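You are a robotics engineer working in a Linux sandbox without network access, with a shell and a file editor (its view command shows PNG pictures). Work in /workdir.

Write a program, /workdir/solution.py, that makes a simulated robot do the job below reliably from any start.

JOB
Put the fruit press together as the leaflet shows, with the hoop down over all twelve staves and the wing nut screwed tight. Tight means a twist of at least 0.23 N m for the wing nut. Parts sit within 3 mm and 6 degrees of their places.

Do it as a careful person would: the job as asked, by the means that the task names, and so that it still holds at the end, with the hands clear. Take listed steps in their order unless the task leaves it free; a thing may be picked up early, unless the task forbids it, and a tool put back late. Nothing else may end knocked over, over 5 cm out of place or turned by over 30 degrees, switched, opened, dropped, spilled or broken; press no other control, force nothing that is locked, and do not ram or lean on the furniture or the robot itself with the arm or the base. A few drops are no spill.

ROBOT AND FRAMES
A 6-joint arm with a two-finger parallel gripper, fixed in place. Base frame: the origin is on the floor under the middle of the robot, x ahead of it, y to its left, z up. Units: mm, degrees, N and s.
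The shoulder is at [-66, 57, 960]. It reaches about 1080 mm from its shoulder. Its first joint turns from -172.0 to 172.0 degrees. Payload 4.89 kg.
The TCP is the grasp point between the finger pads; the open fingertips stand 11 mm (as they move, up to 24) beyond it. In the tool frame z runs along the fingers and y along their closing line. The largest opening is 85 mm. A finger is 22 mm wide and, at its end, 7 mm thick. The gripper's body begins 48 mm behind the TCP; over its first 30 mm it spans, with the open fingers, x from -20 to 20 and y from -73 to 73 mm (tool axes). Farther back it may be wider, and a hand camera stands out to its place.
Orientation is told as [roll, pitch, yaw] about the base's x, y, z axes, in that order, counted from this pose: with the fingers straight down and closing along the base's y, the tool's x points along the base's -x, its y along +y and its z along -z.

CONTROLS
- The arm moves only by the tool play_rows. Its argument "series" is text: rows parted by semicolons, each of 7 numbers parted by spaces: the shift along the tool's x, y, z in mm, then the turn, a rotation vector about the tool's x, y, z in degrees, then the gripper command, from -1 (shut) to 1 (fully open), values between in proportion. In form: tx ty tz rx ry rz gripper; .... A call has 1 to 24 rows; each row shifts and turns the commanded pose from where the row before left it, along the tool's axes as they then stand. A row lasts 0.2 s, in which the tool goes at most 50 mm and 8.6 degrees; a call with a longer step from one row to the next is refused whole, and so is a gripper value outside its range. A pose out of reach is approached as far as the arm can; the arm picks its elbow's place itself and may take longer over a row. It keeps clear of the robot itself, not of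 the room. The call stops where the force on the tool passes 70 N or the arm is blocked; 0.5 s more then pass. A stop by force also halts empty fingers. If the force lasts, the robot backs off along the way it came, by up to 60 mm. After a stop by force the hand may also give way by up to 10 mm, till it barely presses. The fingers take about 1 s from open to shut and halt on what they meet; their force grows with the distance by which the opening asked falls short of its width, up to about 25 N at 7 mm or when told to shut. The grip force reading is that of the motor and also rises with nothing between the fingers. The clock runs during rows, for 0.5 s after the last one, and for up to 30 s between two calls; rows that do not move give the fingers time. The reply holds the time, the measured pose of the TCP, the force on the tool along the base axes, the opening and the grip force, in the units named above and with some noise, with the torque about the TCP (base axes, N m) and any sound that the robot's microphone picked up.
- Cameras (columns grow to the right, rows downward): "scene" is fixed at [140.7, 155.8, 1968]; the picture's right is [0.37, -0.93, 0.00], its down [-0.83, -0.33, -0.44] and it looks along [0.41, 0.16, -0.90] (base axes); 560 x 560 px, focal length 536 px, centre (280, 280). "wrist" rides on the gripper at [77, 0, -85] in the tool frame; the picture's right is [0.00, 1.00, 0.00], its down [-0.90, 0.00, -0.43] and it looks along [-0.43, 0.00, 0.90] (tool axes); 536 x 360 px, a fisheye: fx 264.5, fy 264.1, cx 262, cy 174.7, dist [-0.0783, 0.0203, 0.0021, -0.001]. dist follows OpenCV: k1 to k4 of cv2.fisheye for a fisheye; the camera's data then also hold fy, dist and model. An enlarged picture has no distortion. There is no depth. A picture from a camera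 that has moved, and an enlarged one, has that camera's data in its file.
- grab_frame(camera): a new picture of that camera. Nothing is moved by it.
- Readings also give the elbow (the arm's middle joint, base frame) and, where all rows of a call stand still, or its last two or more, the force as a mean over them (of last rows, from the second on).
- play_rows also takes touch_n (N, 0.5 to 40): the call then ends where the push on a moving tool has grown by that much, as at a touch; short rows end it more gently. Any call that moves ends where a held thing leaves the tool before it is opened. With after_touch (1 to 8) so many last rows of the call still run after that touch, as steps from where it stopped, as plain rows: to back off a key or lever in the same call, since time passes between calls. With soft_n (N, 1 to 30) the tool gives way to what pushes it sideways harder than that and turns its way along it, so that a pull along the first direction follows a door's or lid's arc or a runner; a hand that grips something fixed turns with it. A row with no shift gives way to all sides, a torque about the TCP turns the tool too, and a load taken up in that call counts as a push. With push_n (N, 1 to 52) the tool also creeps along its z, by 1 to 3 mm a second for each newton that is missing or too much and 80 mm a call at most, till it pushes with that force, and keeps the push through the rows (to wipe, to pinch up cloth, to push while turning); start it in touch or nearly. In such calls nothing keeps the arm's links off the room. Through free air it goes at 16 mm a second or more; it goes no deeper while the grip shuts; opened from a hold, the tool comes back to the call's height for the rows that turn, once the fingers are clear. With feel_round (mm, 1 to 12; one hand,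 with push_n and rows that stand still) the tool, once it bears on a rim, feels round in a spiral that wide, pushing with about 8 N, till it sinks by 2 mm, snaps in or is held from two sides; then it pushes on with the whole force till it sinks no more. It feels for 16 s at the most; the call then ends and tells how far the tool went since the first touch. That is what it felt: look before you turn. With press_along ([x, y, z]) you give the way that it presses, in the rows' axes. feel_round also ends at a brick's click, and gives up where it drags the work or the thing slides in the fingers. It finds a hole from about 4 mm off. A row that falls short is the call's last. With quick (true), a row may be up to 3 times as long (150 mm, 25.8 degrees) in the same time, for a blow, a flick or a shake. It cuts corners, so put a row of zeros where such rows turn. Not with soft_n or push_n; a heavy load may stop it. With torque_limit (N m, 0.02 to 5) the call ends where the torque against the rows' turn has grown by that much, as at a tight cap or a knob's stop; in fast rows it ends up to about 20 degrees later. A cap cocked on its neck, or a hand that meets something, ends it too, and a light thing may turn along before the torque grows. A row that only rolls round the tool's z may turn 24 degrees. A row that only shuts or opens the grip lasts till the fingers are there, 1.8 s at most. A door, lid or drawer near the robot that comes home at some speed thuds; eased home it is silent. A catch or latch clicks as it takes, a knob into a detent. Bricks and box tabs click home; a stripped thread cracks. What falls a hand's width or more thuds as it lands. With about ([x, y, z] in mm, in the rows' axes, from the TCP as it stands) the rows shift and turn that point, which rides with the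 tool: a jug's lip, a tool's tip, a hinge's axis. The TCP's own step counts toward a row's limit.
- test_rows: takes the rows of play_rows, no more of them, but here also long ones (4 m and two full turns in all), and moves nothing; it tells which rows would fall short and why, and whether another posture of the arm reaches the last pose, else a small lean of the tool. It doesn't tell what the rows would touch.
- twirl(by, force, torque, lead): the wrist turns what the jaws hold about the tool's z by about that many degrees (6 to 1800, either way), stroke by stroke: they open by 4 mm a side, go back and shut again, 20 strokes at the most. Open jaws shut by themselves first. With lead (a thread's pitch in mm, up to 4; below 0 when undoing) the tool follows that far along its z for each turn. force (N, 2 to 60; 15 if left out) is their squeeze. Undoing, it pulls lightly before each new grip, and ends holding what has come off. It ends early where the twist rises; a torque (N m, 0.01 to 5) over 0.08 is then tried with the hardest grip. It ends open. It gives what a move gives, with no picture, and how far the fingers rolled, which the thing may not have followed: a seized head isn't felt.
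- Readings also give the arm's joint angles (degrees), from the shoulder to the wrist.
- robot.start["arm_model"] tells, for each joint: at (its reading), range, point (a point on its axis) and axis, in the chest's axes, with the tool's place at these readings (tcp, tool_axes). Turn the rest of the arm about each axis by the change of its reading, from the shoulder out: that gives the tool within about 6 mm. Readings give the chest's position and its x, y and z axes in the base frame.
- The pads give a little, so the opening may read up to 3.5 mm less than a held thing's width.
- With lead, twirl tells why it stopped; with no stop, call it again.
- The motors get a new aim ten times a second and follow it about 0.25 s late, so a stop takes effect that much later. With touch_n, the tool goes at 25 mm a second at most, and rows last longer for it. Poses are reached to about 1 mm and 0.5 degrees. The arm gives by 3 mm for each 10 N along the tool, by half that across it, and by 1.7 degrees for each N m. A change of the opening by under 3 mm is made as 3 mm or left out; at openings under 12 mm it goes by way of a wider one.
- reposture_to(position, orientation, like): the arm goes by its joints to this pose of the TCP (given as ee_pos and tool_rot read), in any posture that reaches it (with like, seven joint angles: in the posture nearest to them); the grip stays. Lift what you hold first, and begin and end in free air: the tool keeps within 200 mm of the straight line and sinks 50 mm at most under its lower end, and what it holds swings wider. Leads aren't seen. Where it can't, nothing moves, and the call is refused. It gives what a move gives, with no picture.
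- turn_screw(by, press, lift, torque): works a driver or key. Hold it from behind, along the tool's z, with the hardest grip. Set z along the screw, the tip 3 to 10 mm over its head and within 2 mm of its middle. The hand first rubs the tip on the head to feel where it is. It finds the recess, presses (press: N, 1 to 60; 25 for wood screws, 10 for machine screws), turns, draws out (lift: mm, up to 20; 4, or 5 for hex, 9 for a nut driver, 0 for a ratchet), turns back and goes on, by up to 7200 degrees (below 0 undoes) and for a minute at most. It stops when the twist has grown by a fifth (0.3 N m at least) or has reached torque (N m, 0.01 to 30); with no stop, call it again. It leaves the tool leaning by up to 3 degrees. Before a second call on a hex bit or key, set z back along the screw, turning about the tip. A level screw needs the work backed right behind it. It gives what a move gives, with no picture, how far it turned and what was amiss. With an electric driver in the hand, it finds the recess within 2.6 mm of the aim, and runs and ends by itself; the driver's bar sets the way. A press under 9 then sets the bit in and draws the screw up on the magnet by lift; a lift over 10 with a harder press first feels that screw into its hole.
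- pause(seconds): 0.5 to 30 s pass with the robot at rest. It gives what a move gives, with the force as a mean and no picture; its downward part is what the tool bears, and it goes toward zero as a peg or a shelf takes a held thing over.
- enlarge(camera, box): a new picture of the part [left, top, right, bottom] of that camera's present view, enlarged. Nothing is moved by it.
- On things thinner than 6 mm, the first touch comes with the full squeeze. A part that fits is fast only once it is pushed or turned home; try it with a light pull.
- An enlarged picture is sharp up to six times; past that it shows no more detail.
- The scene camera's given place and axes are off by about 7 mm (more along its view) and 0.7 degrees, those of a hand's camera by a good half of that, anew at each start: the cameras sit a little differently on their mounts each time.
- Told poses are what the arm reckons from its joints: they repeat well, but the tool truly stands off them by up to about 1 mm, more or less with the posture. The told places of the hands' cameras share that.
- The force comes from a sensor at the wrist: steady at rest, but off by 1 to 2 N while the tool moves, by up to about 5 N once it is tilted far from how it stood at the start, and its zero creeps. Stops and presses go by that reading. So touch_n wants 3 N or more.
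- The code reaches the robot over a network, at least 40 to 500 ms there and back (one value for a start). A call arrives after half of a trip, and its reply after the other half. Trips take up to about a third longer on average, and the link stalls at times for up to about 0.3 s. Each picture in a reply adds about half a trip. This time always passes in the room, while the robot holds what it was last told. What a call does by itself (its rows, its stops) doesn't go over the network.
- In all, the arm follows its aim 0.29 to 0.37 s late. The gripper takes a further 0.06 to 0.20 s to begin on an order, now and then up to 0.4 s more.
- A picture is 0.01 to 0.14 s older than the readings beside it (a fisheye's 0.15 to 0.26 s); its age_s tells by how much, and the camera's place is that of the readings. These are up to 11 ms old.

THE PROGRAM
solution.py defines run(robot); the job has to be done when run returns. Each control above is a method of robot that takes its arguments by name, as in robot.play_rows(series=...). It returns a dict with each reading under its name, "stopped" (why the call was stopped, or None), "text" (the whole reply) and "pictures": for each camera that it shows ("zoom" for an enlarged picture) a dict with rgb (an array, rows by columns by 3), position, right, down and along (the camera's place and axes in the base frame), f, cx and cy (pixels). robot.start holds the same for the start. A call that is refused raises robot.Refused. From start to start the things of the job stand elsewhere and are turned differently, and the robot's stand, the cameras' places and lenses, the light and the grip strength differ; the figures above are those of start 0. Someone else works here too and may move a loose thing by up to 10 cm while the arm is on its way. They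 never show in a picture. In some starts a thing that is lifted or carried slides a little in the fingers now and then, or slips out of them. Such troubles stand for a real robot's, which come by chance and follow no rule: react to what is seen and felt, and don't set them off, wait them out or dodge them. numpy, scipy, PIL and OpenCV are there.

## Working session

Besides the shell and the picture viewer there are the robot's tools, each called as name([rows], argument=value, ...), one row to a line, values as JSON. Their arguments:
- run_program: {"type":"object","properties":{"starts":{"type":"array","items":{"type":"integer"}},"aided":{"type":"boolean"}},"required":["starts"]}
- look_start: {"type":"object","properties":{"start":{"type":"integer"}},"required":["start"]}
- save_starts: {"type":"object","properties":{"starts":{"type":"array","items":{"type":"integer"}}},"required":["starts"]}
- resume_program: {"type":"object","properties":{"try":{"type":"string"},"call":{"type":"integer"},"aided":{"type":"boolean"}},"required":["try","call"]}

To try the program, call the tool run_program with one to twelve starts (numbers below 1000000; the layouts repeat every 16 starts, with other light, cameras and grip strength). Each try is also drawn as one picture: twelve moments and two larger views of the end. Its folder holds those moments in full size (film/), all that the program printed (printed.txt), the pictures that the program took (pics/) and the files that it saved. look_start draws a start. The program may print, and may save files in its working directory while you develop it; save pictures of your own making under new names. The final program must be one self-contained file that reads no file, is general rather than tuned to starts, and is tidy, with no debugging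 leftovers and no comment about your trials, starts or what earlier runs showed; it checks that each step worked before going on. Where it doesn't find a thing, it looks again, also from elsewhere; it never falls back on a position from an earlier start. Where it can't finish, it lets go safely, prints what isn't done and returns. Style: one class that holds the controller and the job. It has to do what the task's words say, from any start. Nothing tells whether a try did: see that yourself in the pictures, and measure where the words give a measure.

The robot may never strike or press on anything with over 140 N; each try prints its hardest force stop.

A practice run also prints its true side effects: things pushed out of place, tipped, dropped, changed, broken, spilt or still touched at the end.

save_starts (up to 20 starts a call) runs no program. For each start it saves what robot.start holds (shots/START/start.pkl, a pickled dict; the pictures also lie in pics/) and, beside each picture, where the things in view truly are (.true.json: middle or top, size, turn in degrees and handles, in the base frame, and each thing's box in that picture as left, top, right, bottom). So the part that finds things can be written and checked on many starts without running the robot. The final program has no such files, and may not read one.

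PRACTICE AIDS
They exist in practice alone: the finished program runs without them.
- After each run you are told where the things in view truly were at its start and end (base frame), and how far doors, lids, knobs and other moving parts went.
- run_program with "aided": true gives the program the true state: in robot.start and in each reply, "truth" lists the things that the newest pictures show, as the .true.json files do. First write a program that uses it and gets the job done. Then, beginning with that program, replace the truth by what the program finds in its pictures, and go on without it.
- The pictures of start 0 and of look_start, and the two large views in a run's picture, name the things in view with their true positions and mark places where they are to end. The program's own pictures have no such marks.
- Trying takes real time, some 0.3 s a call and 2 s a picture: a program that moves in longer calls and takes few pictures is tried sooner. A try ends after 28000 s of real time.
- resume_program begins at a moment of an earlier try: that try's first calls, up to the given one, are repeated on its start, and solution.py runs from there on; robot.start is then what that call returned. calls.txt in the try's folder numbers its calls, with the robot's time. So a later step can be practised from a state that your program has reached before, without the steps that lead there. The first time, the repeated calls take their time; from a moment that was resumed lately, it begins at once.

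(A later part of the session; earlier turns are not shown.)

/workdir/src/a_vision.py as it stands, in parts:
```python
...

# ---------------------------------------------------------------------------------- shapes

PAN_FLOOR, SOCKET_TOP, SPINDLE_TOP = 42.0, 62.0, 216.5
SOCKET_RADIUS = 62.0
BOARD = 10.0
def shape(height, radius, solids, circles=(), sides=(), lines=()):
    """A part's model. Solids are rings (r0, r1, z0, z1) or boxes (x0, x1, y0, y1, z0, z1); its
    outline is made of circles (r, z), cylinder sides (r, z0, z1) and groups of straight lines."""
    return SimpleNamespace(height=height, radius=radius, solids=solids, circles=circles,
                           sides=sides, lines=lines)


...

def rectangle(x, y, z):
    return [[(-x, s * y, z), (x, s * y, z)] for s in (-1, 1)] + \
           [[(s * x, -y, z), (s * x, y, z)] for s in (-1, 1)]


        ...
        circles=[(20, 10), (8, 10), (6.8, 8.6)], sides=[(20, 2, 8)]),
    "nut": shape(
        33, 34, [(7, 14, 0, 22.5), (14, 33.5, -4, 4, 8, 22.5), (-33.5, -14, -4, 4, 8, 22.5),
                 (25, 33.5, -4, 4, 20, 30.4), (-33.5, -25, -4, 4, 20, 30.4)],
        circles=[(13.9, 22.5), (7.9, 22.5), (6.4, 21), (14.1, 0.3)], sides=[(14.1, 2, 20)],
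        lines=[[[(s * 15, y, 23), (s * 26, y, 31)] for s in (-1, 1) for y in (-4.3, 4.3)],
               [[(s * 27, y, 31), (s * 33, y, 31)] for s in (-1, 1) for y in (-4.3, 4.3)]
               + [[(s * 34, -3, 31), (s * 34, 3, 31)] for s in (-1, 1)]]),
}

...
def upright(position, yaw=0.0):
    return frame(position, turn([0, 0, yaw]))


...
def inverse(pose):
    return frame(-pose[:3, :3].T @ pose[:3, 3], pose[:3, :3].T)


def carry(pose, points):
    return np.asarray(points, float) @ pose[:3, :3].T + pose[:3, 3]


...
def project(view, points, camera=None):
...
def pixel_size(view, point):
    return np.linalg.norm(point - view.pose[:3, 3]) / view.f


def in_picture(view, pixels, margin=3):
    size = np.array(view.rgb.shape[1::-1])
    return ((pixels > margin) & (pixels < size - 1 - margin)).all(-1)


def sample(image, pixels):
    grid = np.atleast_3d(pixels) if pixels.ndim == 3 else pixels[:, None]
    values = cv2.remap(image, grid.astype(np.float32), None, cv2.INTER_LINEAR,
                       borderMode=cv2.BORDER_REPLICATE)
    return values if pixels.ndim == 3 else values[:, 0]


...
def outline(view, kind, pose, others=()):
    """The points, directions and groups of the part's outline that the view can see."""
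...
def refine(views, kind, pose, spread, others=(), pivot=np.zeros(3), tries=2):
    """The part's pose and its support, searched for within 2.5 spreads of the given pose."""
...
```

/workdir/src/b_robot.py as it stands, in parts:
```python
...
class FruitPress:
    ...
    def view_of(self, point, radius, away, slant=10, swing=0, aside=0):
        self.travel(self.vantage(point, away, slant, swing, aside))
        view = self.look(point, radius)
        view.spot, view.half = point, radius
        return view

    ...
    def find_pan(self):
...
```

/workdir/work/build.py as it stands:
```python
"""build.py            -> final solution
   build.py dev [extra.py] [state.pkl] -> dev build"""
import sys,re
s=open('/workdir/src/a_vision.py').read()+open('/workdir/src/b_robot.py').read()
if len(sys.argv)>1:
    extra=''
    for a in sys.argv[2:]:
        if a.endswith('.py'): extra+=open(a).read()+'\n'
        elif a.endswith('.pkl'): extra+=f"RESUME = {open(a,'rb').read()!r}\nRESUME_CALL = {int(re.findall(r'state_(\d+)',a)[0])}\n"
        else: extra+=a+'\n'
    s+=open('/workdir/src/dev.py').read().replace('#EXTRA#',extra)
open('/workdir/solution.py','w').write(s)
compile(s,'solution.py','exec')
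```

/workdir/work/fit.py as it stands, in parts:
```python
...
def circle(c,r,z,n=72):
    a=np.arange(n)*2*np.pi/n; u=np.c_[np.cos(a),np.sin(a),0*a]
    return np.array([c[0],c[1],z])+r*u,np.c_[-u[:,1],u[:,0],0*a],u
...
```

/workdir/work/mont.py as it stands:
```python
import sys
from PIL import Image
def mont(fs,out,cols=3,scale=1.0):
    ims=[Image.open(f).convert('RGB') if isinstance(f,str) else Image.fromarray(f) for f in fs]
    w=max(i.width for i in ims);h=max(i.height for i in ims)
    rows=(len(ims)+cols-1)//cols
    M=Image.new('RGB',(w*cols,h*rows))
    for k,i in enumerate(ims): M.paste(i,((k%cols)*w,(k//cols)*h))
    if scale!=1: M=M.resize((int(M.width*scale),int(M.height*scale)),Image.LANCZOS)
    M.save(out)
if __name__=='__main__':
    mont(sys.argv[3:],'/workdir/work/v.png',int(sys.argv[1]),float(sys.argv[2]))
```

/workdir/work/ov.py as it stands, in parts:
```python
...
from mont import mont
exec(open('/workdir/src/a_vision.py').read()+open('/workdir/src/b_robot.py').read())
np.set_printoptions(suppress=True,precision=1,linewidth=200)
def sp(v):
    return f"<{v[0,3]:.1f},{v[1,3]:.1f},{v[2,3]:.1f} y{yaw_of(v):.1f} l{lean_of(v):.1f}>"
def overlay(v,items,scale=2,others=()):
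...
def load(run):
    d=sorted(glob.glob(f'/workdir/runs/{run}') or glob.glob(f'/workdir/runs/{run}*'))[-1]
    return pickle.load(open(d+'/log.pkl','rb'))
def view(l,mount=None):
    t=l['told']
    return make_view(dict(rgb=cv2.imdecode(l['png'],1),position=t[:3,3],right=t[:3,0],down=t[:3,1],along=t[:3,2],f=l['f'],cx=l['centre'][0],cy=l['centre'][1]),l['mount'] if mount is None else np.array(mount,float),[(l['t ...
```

```bash
cd /workdir && grep -h "play{'touch_n'" runs/011_start0/printed.txt runs/014_start1/printed.txt | sed 's/.*play//' | cut -c1-150; grep -h -m3 "stopped" runs/016_start1/printed.txt; grep -n "stopped\|force on the tool" runs/016_start1/calls.txt | head -5; head -12 runs/016_start1/calls.txt | cut -c1-200
```

```text
{'touch_n': 5} n3 ok=True <469.5,60.7,940.3 y-30.0 l40.0> err[-0.  -0.6  0.6][ 0. -0.  0.] F[-0.5 -1.9  0.2] M[0.22 -0.04 0.16] w44.3
{'touch_n': 6} n8 ok=False <611.4,250.6,972.0 y24.6 l40.1> err[ 0.5 -0.1 11.5][-0.1  0.1  0. ] F[-0.7  0.3  0.3] M[-0.02 -0.26 -0.06] w23.5
{'touch_n': 5} n4 ok=True <512.5,-91.2,999.5 y-14.7 l29.7> err[ 0.6 -0.9  0.5][ 0.  -0.3  0.3] F[-1.  -0.9 -0.1] M[0.10 -0.14 0.06] w61.9
{'touch_n': 6} n8 ok=False <615.1,253.6,1034.6 y9.9 l30.1> err[ 0.5 -0.5 11.8][-0.1  0.5  0.1] F[-0.9 -0.4  0.2] M[0.08 -0.25 0.00] w39.9
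{'touch_n': 5} n3 ok=True <515.0,493.3,1022.8 y90.5 l25.0> err[ 0.4 -0.1  1.5][ 0.4  0.  -0.4] F[-0.6  0.8  0.4] M[-0.12 -0.08 -0.03] w27.5
{'touch_n': 6} n4 ok=False <610.6,193.7,1063.3 y-5.8 l24.6> err[ 1.2  0.1 16. ][ 0.2 -0.7 -0.3] F[-0.5 -0.4  0.7] M[0.05 -0.15 0.04] w10.1
{'touch_n': 12} n3 ok=False <610.2,193.9,1063.1 y-5.9 l24.8> err[-0.4  0.2 13.7][-0.1  0.2  0. ] F[-0.4 -0.2  1.3] M[0.08 -0.18 0.04] w10.1
{'touch_n': 5} n3 ok=True <573.6,492.7,1020.6 y91.3 l24.7> err[-1.  -0.5 -0.5][ 0.3 -0.3  0.3] F[-1.3  0.7 -0.3] M[-0.06 -0.16 -0.06] w27.9
{'touch_n': 6} n4 ok=False <642.0,196.5,1056.0 y25.6 l24.0> err[ 0.8 -0.1 12.1][-0.2 -0.2  0.5] F[-0.5 -0.1  1.2] M[0.13 -0.26 0.00] w10.1
{'touch_n': 5} n3 ok=True <514.9,549.7,1022.5 y90.7 l24.9> err[ 0.4 -0.4  1.3][-0.2 -0.1 -0.3] F[-0.9  0.1  0.2] M[-0.03 -0.13 -0.04] w27.9
{'touch_n': 6} n4 ok=False <668.3,214.4,1054.7 y54.8 l24.6> err[ 0.5 -0.7 11.8][ 0.   0.5 -0.1] F[-1.1  0.3  0.4] M[0.02 -0.22 -0.06] w10.1
{'touch_n': 5} n3 ok=True <574.6,550.4,1020.7 y91.0 l24.7> err[ 0.1  0.2 -0.5][ 0.3 -0.3 -0.1] F[-0.9  0.4  0.5] M[-0.08 -0.15 -0.06] w27.9
{'touch_n': 6} n4 ok=False <681.6,244.0,1052.8 y84.5 l25.0> err[-0.  -0.6 11.1][-0.1  0.  -0.1] F[-0.7  0.1  1.2] M[0.04 -0.21 -0.07] w10.1
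{'touch_n': 5} n3 ok=True <634.2,493.0,1020.6 y90.5 l24.8> err[-0.5 -0.2 -0.7][ 0.4 -0.2 -0.3] F[-1.1  0.2  0.1] M[-0.03 -0.16 -0.05] w27.9
{'touch_n': 6} n4 ok=False <674.0,285.3,1052.3 y-65.5 l24.5> err[ 0.4 -0.5 11.6][-0.   0.2  0.1] F[ 0.4 -1.9  1.3] M[0.25 -0.06 0.06] w10.1
{'touch_n': 5} n3 ok=True <513.8,606.9,1022.2 y90.6 l25.0> err[-0.5  0.   1. ][ 0.2  0.  -0.2] F[-0.9  0.   0.3] M[-0.02 -0.12 -0.05] w27.9
{'touch_n': 6} n4 ok=False <652.2,308.2,1062.6 y-35.1 l23.8> err[-0.3  0.1 12.3][-0.  -0.1 -0.1] F[-0.5 -1.6  0.5] M[0.23 -0.14 0.11] w10.1
{'touch_n': 5} n3 ok=True <634.0,550.0,1021.0 y90.9 l25.0> err[-0.7 -0.2 -0.2][ 0.3  0.  -0.1] F[-0.6 -0.2 -0.2] M[0.04 -0.09 -0.04] w27.9
{'touch_n': 6} n4 ok=False <620.8,317.0,1053.2 y-5.5 l24.4> err[-0.1 -0.6 11.5][-0.3  0.1 -0.2] F[-0.3 -1.4  1.6] M[0.24 -0.19 0.09] w10.1
{'touch_n': 5} n3 ok=True <573.3,606.4,1022.4 y91.0 l25.2> err[-1.2 -0.7  1.1][0.4 0.2 0.3] F[-1.1 -0.1  0. ] M[0.00 -0.14 -0.06] w27.9
{'touch_n': 6} n4 ok=False <590.0,308.9,1073.8 y25.7 l27.4> err[ 0.2 -0.5 31.1][ 0.4  0.  -0.1] F[-1.2 -0.7  1.1] M[0.12 -0.29 -0.02] w10.1
{'touch_n': 6} n4 ok=False <592.3,310.6,1073.9 y25.7 l27.2> err[ 0.3  0.1 31.2][ 0.  -0.2  0.1] F[-1.7 -0.7  0.7] M[0.11 -0.22 0.00] w10.1
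{'touch_n': 6} n4 ok=False <587.3,308.6,1072.4 y25.7 l27.2> err[-0.2  0.2 29.7][ 0.  -0.2  0.1] F[-1.6 -1.2 -0.5] M[0.18 -0.23 0.00] w10.1
{'touch_n': 6} n4 ok=False <588.9,311.1,1073.6 y25.7 l27.3> err[-0.  -0.2 30.9][ 0.  -0.1  0.1] F[-1.2 -0.8  0.3] M[0.16 -0.27 0.00] w10.1
{'touch_n': 6} n4 ok=False <589.9,307.7,1073.5 y25.7 l27.2> err[-0.7  0.1 30.8][ 0.  -0.2  0.1] F[-1.4 -0.9 -0.8] M[0.14 -0.22 -0.02] w10.1
{'touch_n': 6} n4 ok=False <594.5,311.6,1073.6 y25.2 l27.8> err[ 0.2  0.1 30.9][-0.2  0.4 -0.3] F[-1.3 -0.9  0.5] M[0.18 -0.23 0.01] w10.1
{'touch_n': 6} n4 ok=False <586.2,307.6,1073.1 y25.7 l27.3> err[ 1.   0.2 30.4][ 0.  -0.1  0.1] F[-1.  -0.9  0.8] M[0.15 -0.20 0.00] w10.1
{'touch_n': 12} n3 ok=False <585.7,307.5,1072.6 y25.7 l27.2> err[-0.5 -0.1 27.9][ 0.  -0.1 -0. ] F[-1.4 -1.3  0.3] M[0.16 -0.19 0.00] w10.1
{'touch_n': 5} n3 ok=True <506.8,46.7,941.8 y-15.0 l40.0> err[-0.   0.2  0.9][ 0.1  0.  -0.1] F[ 2.  -1.4 -1.3] M[0.12 0.10 0.09] w44.8
{'touch_n': 6} n8 ok=False <569.2,235.2,973.7 y11.8 l41.3> err[-0.1 -0.  14.6][-0.1  0.4  0. ] F[ 0.6 -0.7 -1.4] M[0.09 -0.08 0.05] w22.0
{'touch_n': 5} n4 ok=True <520.5,-100.0,999.3 y-15.1 l29.7> err[ 0.4 -0.2 -0.5][-0.  -0.3 -0.1] F[ 1.8 -1.  -1.2] M[0.10 0.14 0.03] w61.9
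{'touch_n': 6} n8 ok=False <575.5,236.5,1034.4 y11.8 l29.5> err[ 0.5 -0.  14.7][0.2 0.1 0. ] F[ 0.9 -0.3 -1.5] M[0.04 0.00 0.03] w42.2
{'touch_n': 5} n3 ok=True <624.0,64.2,935.6 y75.0 l27.7> err[-1.7 -1.   0.1][ 0.2 -0.3 -0.1] F[-0.9  0.9  0.7] M[-0.15 -0.09 -0.13] w70.3
{'touch_n': 6} n6 ok=False <576.0,236.9,1061.0 y11.8 l27.4> err[-0.9 -0.  15. ][ 0.  -0.2  0.1] F[ 0.8 -0.1  0.4] M[0.02 0.07 0.01] w52.1
{'touch_n': 5} n3 ok=True <717.6,68.8,933.9 y14.8 l9.8> err[-0.5  0.2 -0.5][-0.  -0.2 -0.2] F[ 0.5 -0.4  0.1] M[0.05 0.08 0.01] w70.3
{'touch_n': 6} n5 ok=False <584.7,238.6,1076.5 y11.4 l9.5> err[ 0.9  0.3 14.4][ 0.1 -0.2 -0.1] F[ 1.2 -0.5 -0.8] M[0.05 0.15 0.01] w52.1
{'touch_n': 5} n3 ok=True <625.2,397.0,935.0 y30.3 l25.0> err[ 0.1 -1.  -0.2][-0.1  0.   0.4] F[ 0.4 -0.3 -0.2] M[0.04 0.06 0.00] w70.3
{'touch_n': 6} n5 ok=False <578.5,237.1,1095.9 y12.0 l24.8> err[-0.3 -0.5 14.9][-0.1  0.1 -0. ] F[1.6 0.  0.1] M[-0.01 0.14 0.00] w53.2
{'touch_n': 5} n3 ok=True <425.7,403.2,924.9 y30.1 l0.2> err[-0.6  0.   0.2][-0.1  0.2  0.1] F[ 0.4 -0.1 -0.3] M[0.02 0.06 0.01] w56.2
{'touch_n': 6} n4 ok=False <580.2,237.9,1114.0 y12.2 l0.6> err[-0.1  0.1 15.2][0.1 0.2 0.4] F[ 0.9 -0.2  0.4] M[0.07 0.03 0.01] w38.0
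      #196 play_rows stopped=stopped in row 9: the torque grew by the amount asked; the commanded pose is now the measured one {}
1 2.4 s play_rows
2 2.7 s enlarge
3 10.5 s play_rows
4 10.8 s enlarge
5 15.5 s play_rows
6 15.8 s enlarge
7 19.4 s play_rows
8 19.7 s enlarge
9 23.7 s play_rows
10 24.0 s enlarge
11 28.5 s play_rows
12 28.9 s enlarge
```

```bash
cd /workdir && cat > work/t10.py <<'E'
from ov import *
ims=[]
for run,pos,idx in (('014_start1',(772.4,515.7,900.2,-1.6),range(6,13)),('016_start1',(772.4,515.7,900.2,-1.6),(2,3)),('011_start0',(684.6,429.2,908.4,0),range(6,13))):
    L=load(run)
    for i in idx:
        v=view(L[i]); p=upright(pos[:3],pos[3]); px=project(v,carry(p,[0,0,15]))
        if not in_picture(v,px,20): continue
        s,q=refine([v],'nut',p,[2.5,2.5,.4,0,0,4])
        print(run,i,round(s,2),sp(q),round(pixel_size(v,p[:3,3]),2))
        h=int(45/pixel_size(v,p[:3,3])); sc=300/(2*h)
        M=np.array([[sc,0,150-px[0]*sc],[0,sc,150-px[1]*sc]])
        im=cv2.warpAffine(v.rgb,M,(300,300),flags=cv2.INTER_CUBIC); im2=im.copy()
        pts,d,g=outline(v,'nut',q)
        for (x,y),gg in zip(project(v,carry(q,pts))@M[:,:2].T+M[:,2],g): cv2.circle(im2,(int(x),int(y)),1,[(0,255,0),(0,255,255),(255,0,255),(0,0,255)][gg%4],-1)
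        ims+=[im,im2]
mont(ims,'/workdir/work/v.png',6)
E
cd work && python t10.py
```

```text
014_start1 10 0.36 <772.1,515.6,900.2 y-1.6 l0.0> 1.42
014_start1 11 0.29 <772.4,515.4,900.2 y-0.9 l0.0> 1.42
016_start1 2 0.26 <774.3,516.6,900.2 y-5.6 l0.0> 0.96
016_start1 3 0.5 <772.6,515.4,900.4 y0.1 l0.0> 0.23
011_start0 8 0.59 <684.9,428.7,908.4 y-3.4 l0.0> 1.51
011_start0 9 0.68 <684.4,429.0,908.4 y-0.3 l0.0> 1.29
011_start0 10 0.61 <684.9,429.0,908.4 y-0.1 l0.0> 1.21
011_start0 11 0.55 <684.7,429.2,908.4 y1.3 l0.0> 1.21
```

View /workdir/work/v.png

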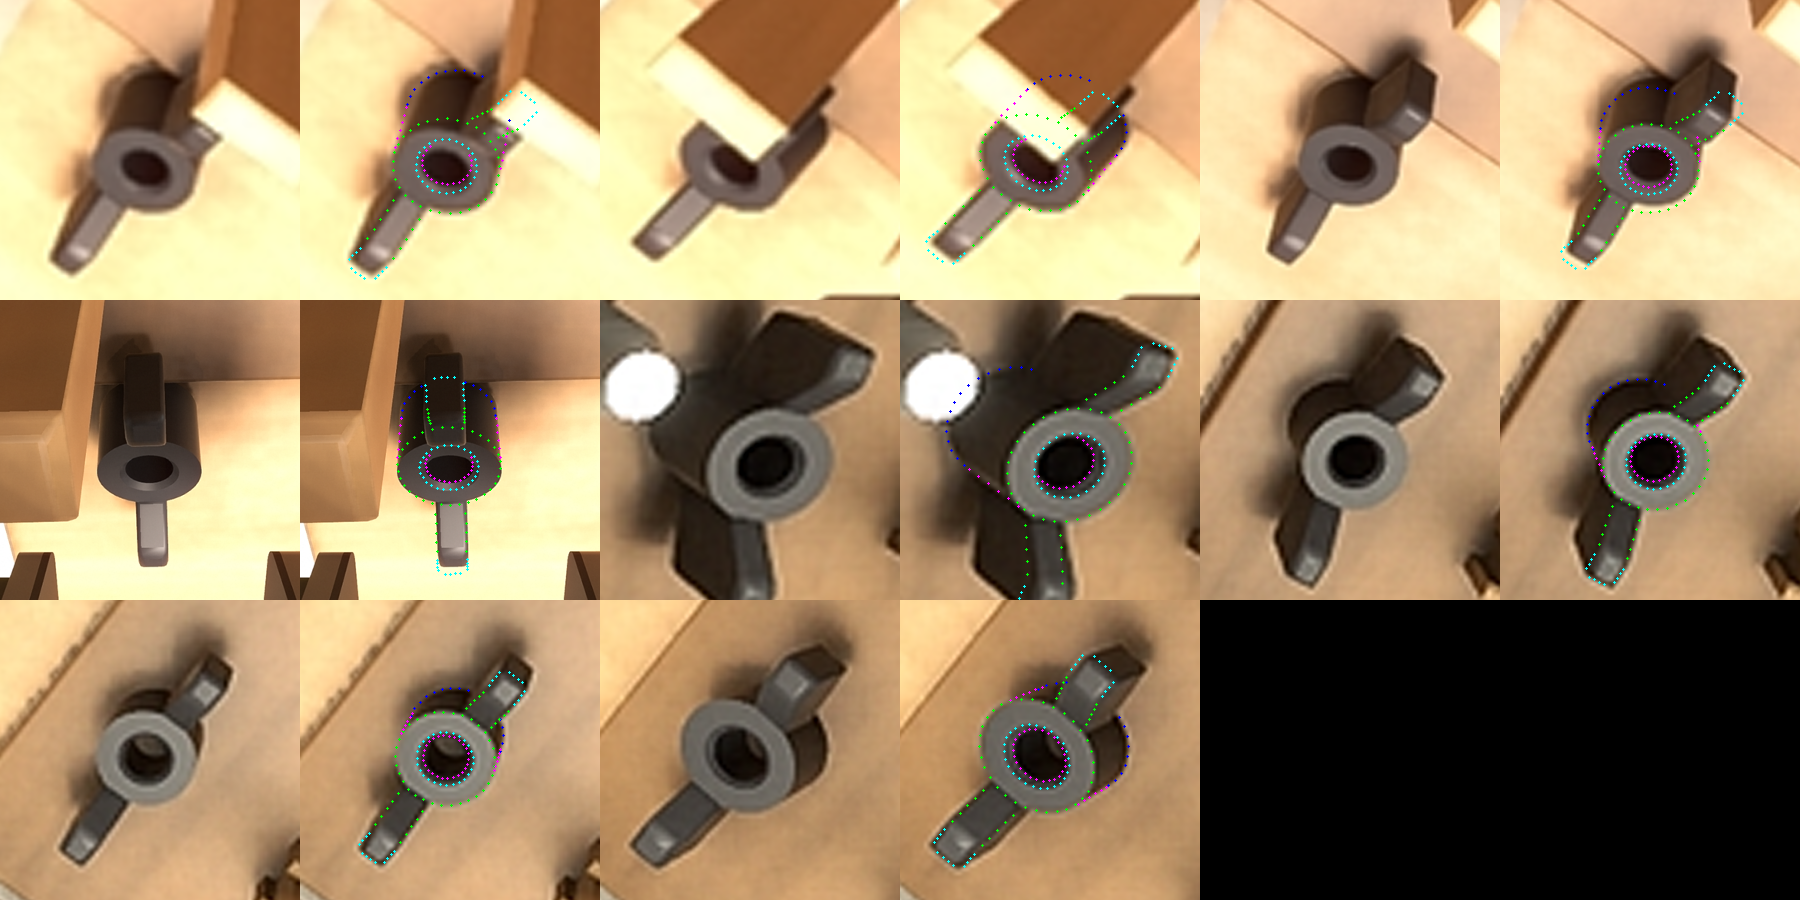

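```bash
cd /workdir/work && cat > t11.py <<'E'
from ov import *
ims=[]
for run in ('014_start1','015_start1','016_start1'):
    L=load(run); print(run,len(L))
L=load('016_start1')
for i in (3,4,6,7,8):
    ims.append(view(L[i]).rgb)
L=load('015_start1')
for i in range(len(L)-3,len(L)): ims.append(view(L[i]).rgb)
mont(ims,'/workdir/work/v.png',4)
E
python t11.py; cat mont.py
```

```text
014_start1 71
015_start1 9
016_start1 9
import sys
from PIL import Image
def mont(fs,out,cols=3,scale=1.0):
    ims=[Image.open(f).convert('RGB') if isinstance(f,str) else Image.fromarray(f) for f in fs]
    w=max(i.width for i in ims);h=max(i.height for i in ims)
    rows=(len(ims)+cols-1)//cols
    M=Image.new('RGB',(w*cols,h*rows))
    for k,i in enumerate(ims): M.paste(i,((k%cols)*w,(k//cols)*h))
    if scale!=1: M=M.resize((int(M.width*scale),int(M.height*scale)),Image.LANCZOS)
    M.save(out)
if __name__=='__main__':
    mont(sys.argv[3:],'/workdir/work/v.png',int(sys.argv[1]),float(sys.argv[2]))
```

View /workdir/work/v.png

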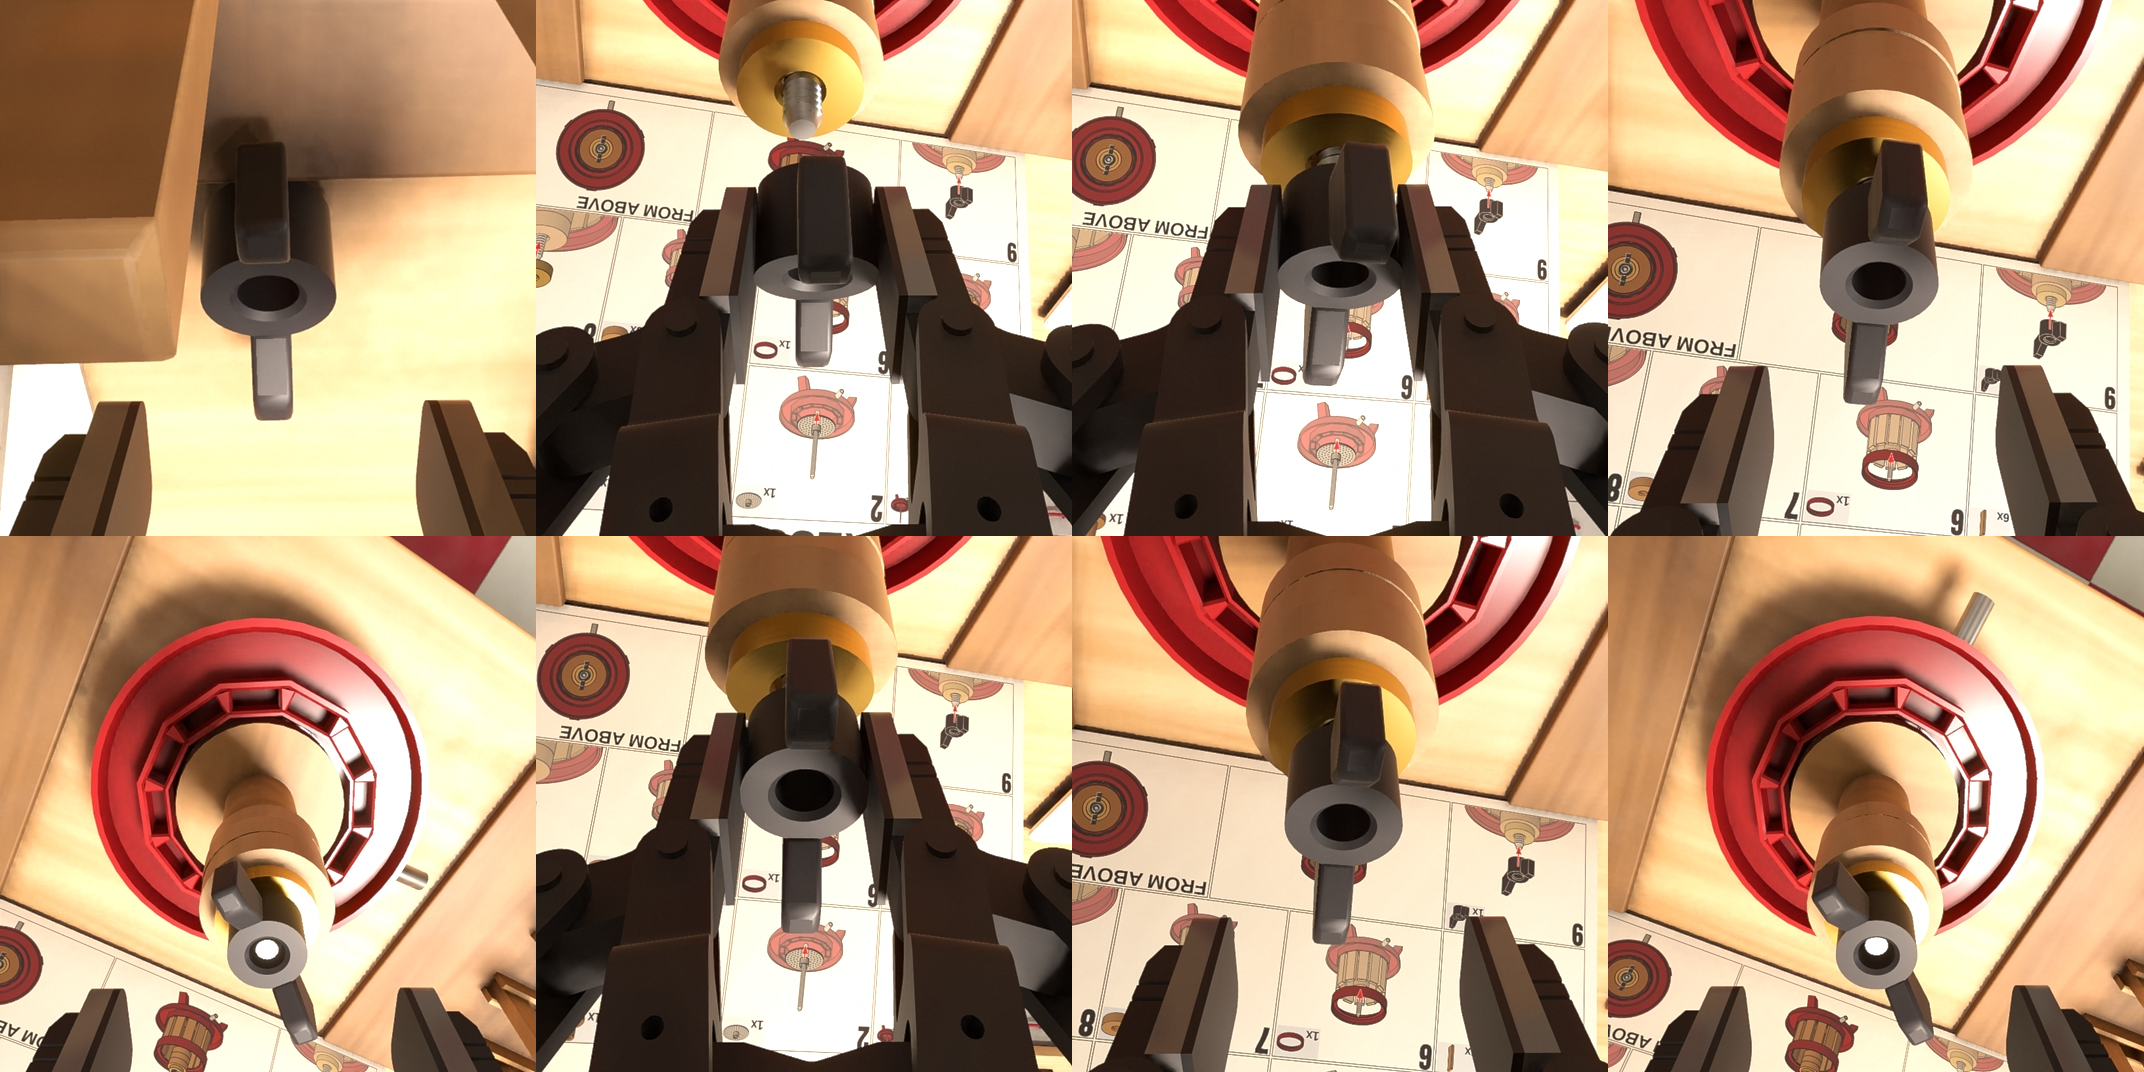

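```bash
cd /workdir && cat > work/x_nut3.py <<'E'
def MAIN(d):
    d.find_pan()
    p = np.array([684.7, 429, 925.])
    for slant, swing in ((45, 55), (45, -125), (45, -35), (5, 0), (30, 10), (45, 100), (30, -90)):
        d.view_of(p, 45, 300, slant, swing)
E
python work/build.py dev work/x_nut3.py
```

```text
(no output)
```

run_program(starts=[0])

```text
start 0: the program ran to its end; ended at 61 s after 28 calls; force stops 0; side effects: none; picture: runs/017_start0/film.png
truly, at the start (base frame, mm): fruit press pan middle [609.0, 256.0, 1008.0], turned -96.0 degrees; beech stave middle [515.0, 612.0, 962.0], turned -90.0 degrees; beech stave middle [515.0, 555.0, 962.0], turned -90.0 degrees; beech stave middle [515.0, 498.0, 962.0], turned -90.0 degrees; beech stave middle [575.0, 612.0, 962.0], turned -90.0 degrees; beech stave middle [575.0, 555.0, 962.0], turned -90.0 degrees; beech stave middle [575.0, 498.0, 962.0], turned -90.0 degrees; beech stave middle [635.0, 612.0, 962.0], turned -90.0 degrees; beech stave middle [635.0, 555.0, 962.0], turned -90.0 degrees; beech stave middle [635.0, 498.0, 962.0], turned -90.0 degrees; beech stave middle [695.0, 612.0, 962.0], turned -90.0 degrees; beech stave middle [695.0, 555.0, 962.0], turned -90.0 degrees; beech stave middle [695.0, 498.0, 962.0], turned -90.0 degrees; strainer disc middle [478.0, 55.0, 919.0], turned -85.0 degrees; pressing ram middle [517.0, -93.0, 955.0], turned -90.0 degrees; basket hoop middle [673.0, -71.0, 924.0], turned -90.0 degrees
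truly, at the end (base frame, mm): fruit press pan middle [609.0, 256.0, 1008.0], turned -96.0 degrees; beech stave middle [515.0, 612.0, 962.0], turned -90.0 degrees; beech stave middle [515.0, 555.0, 962.0], turned -90.0 degrees; beech stave middle [515.0, 498.0, 962.0], turned -90.0 degrees; beech stave middle [575.0, 612.0, 962.0], turned -90.0 degrees; beech stave middle [575.0, 555.0, 962.0], turned -90.0 degrees; beech stave middle [575.0, 498.0, 962.0], turned -90.0 degrees; beech stave middle [635.0, 612.0, 962.0], turned -90.0 degrees; beech stave middle [635.0, 555.0, 962.0], turned -90.0 degrees; beech stave middle [635.0, 498.0, 962.0], turned -90.0 degrees; beech stave middle [695.0, 612.0, 962.0], turned -90.0 degrees; beech stave middle [695.0, 555.0, 962.0], turned -90.0 degrees; beech stave middle [695.0, 498.0, 962.0], turned -90.0 degrees; strainer disc middle [478.0, 55.0, 919.0], turned -85.0 degrees; pressing ram middle [517.0, -93.0, 955.0], turned -90.0 degrees; basket hoop middle [673.0, -71.0, 924.0], turned -90.0 degrees
  #2 spot_pan(view0,[499.9 250.  899.9],220) = [0.71,<619.5,257.9,895.8 y24.3 l0.0>]
    #4 spot_pan(view1,[619.5 257.9 895.8],110) = [0.80,<622.8,256.5,895.6 y24.3 l0.0>]
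    #6 spot_pan(view2,[622.8 256.5 895.6],110) = [0.70,<621.4,257.5,896.3 y24.5 l0.0>]
    #8 spot_pan(view3,[621.4 257.5 896.3],110) = [0.83,<621.7,258.5,896.2 y24.4 l0.0>]
    #10 spot_pan(view4,[621.7 258.5 896.2],110) = [0.82,<619.2,258.1,895.0 y24.3 l0.0>]
    #12 spot_pan(view5,[619.2 258.1 895. ],110) = [0.77,<618.0,257.4,895.6 y24.5 l0.0>]
  #12 calibrate(<619.5,257.9,895.8 y24.3 l0.0>) = True  pan<620.3,255.8,898.4 y174.5 l0.0> mount[-1.71, 0.79, -3.12, 0.13, -0.08, -0.15]
#12 find_pan() = None
END real 62.02741289138794 sim 61.3 calls 28 pics 13
```

```bash
cd /workdir/work && cat > t12.py <<'E'
from ov import *
L=load('017_start0'); V=[view(l) for l in L[6:]]
s,p=refine(V,'nut',upright([684.7,429,908.4],0),[2,2,.4,0,0,4]); print(s,sp(p))
ims=[]
for v in V:
    im=cv2.resize(v.rgb,None,fx=1,fy=1).copy()
    # grid in the wing's near face plane
    eye=carry(inverse(p),v.pose[:3,3]); y=4.25*np.sign(eye[1])
    ims.append(overlay(v,[('nut',p)],1))
# rectified side faces
for v in (V[0],V[1],V[5]):
    eye=carry(inverse(p),v.pose[:3,3]); y=4.25*np.sign(eye[1]); print(eye)
    X,Z=np.meshgrid(np.arange(-40,40,.15),np.arange(40,-10,-.15))
    px=project(v,carry(p,np.stack([X,X*0+y,Z],-1)))
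    im=(np.sqrt(sample(v.rgb.astype(np.float32),px)/255)*255).astype(np.uint8).copy()
    for x in range(-40,40,5):
        for z in range(-5,40,5): cv2.circle(im,(int((x+40)/.15),int((40-z)/.15)),1+(x==0 or z==0),(0,255,0),-1)
    ims.append(im)
mont(ims,'/workdir/work/v.png',4)
E
python t12.py
```

```text
0.7444040897049169 <684.8,429.3,908.6 y0.1 l0.0>
[   0.4 -214.7  295.6]
[ -1.3  78.6 342.3]
[ 90.8 -89.2 328.8]
```

View /workdir/work/v.png

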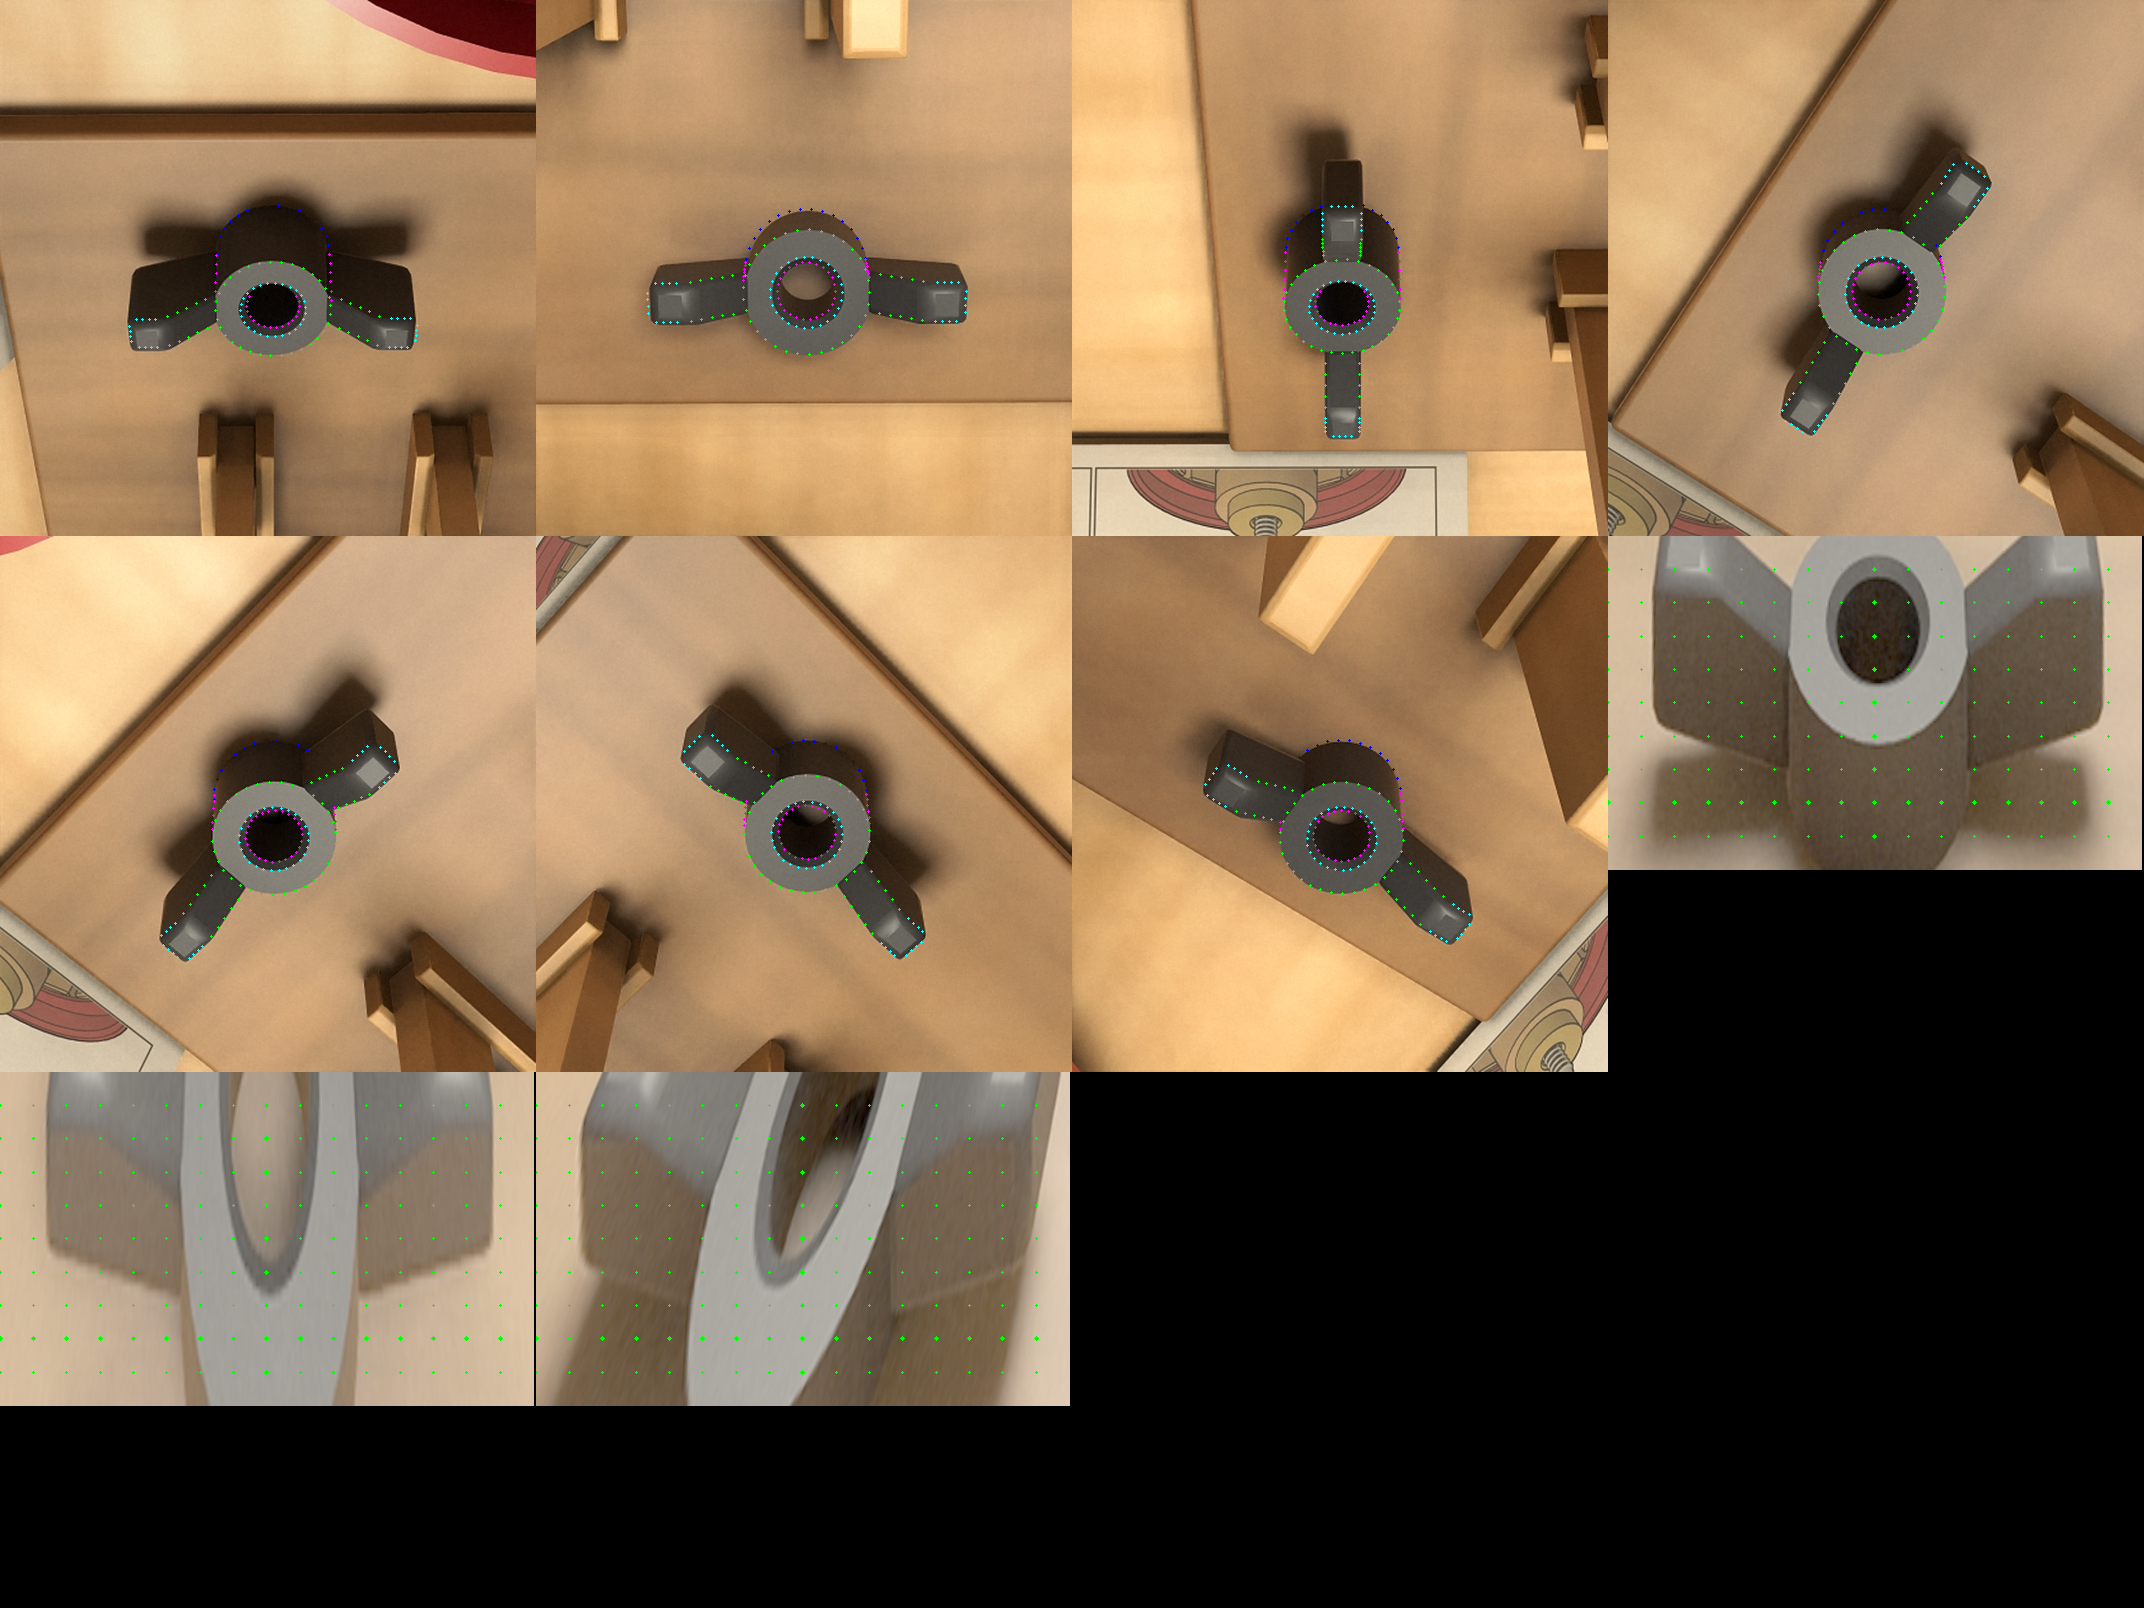

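```bash
cd /workdir && python - <<'E'
import re
s=open('src/a_vision.py').read()
old=s[s.index('    "nut": shape('):s.index('}\n\n\n# ------',s.index('    "nut": shape('))]
new='''    "nut": shape(
        32, 34, [(7, 14, 0, 22.5), *[(*x, -3.9, 3.9, *z) for x0, x1, z in (
            (14, 20, (8.5, 22.5)), (20, 25, (10.5, 27)), (25, 33.2, (13, 30.6))) for x in ((x0, x1), (-x1, -x0))]],
        circles=[(13.9, 22.5), (7.9, 22.5), (6.4, 21), (14.1, 0.3)], sides=[(14.1, 2, 20)],
        lines=[on_each_wing((15, 23.5), (24.5, 31)), on_each_wing((15, 6.2), (32, 12.2)),
               on_each_wing((33.4, 14), (33.4, 30)),
               on_each_wing((26, 31), (33, 31)) + [[(x, -3, 31), (x, 3, 31)] for x in (-33.6, 33.6)]]),
'''
s=s.replace(old,new)
s=s.replace('''def rectangle(''','''def on_each_wing(*ends):
    """A line given by its ends (r, z), on both faces of both wings of the nut."""
    return [[(side * r, y, z) for r, z in ends] for side in (-1, 1) for y in (-4.2, 4.2)]


def rectangle(''')
open('src/a_vision.py','w').write(s)
E
cd work && sed -i 's/\[2.5,2.5,.4,0,0,4\]/[2.5,2.5,.6,0,3,4]/' t10.py && python t10.py && python t12.py | head -1
```

```text
014_start1 10 0.47 <770.5,516.3,900.1 y-0.0 l9.9> 1.42
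014_start1 11 0.37 <771.4,515.4,900.0 y0.1 l9.4> 1.42
016_start1 2 0.56 <769.4,516.2,900.1 y0.5 l12.0> 0.96
016_start1 3 0.7 <771.1,515.4,900.4 y0.7 l8.5> 0.23
011_start0 8 0.63 <684.7,429.0,908.3 y-0.6 l0.4> 1.51
011_start0 9 0.66 <684.4,429.0,908.3 y-0.2 l0.1> 1.29
011_start0 10 0.59 <684.8,429.1,908.4 y0.1 l0.1> 1.21
011_start0 11 0.62 <684.2,429.2,908.3 y0.1 l1.6> 1.21
0.737322056363626 <684.8,429.3,908.5 y0.1 l0.0>
```

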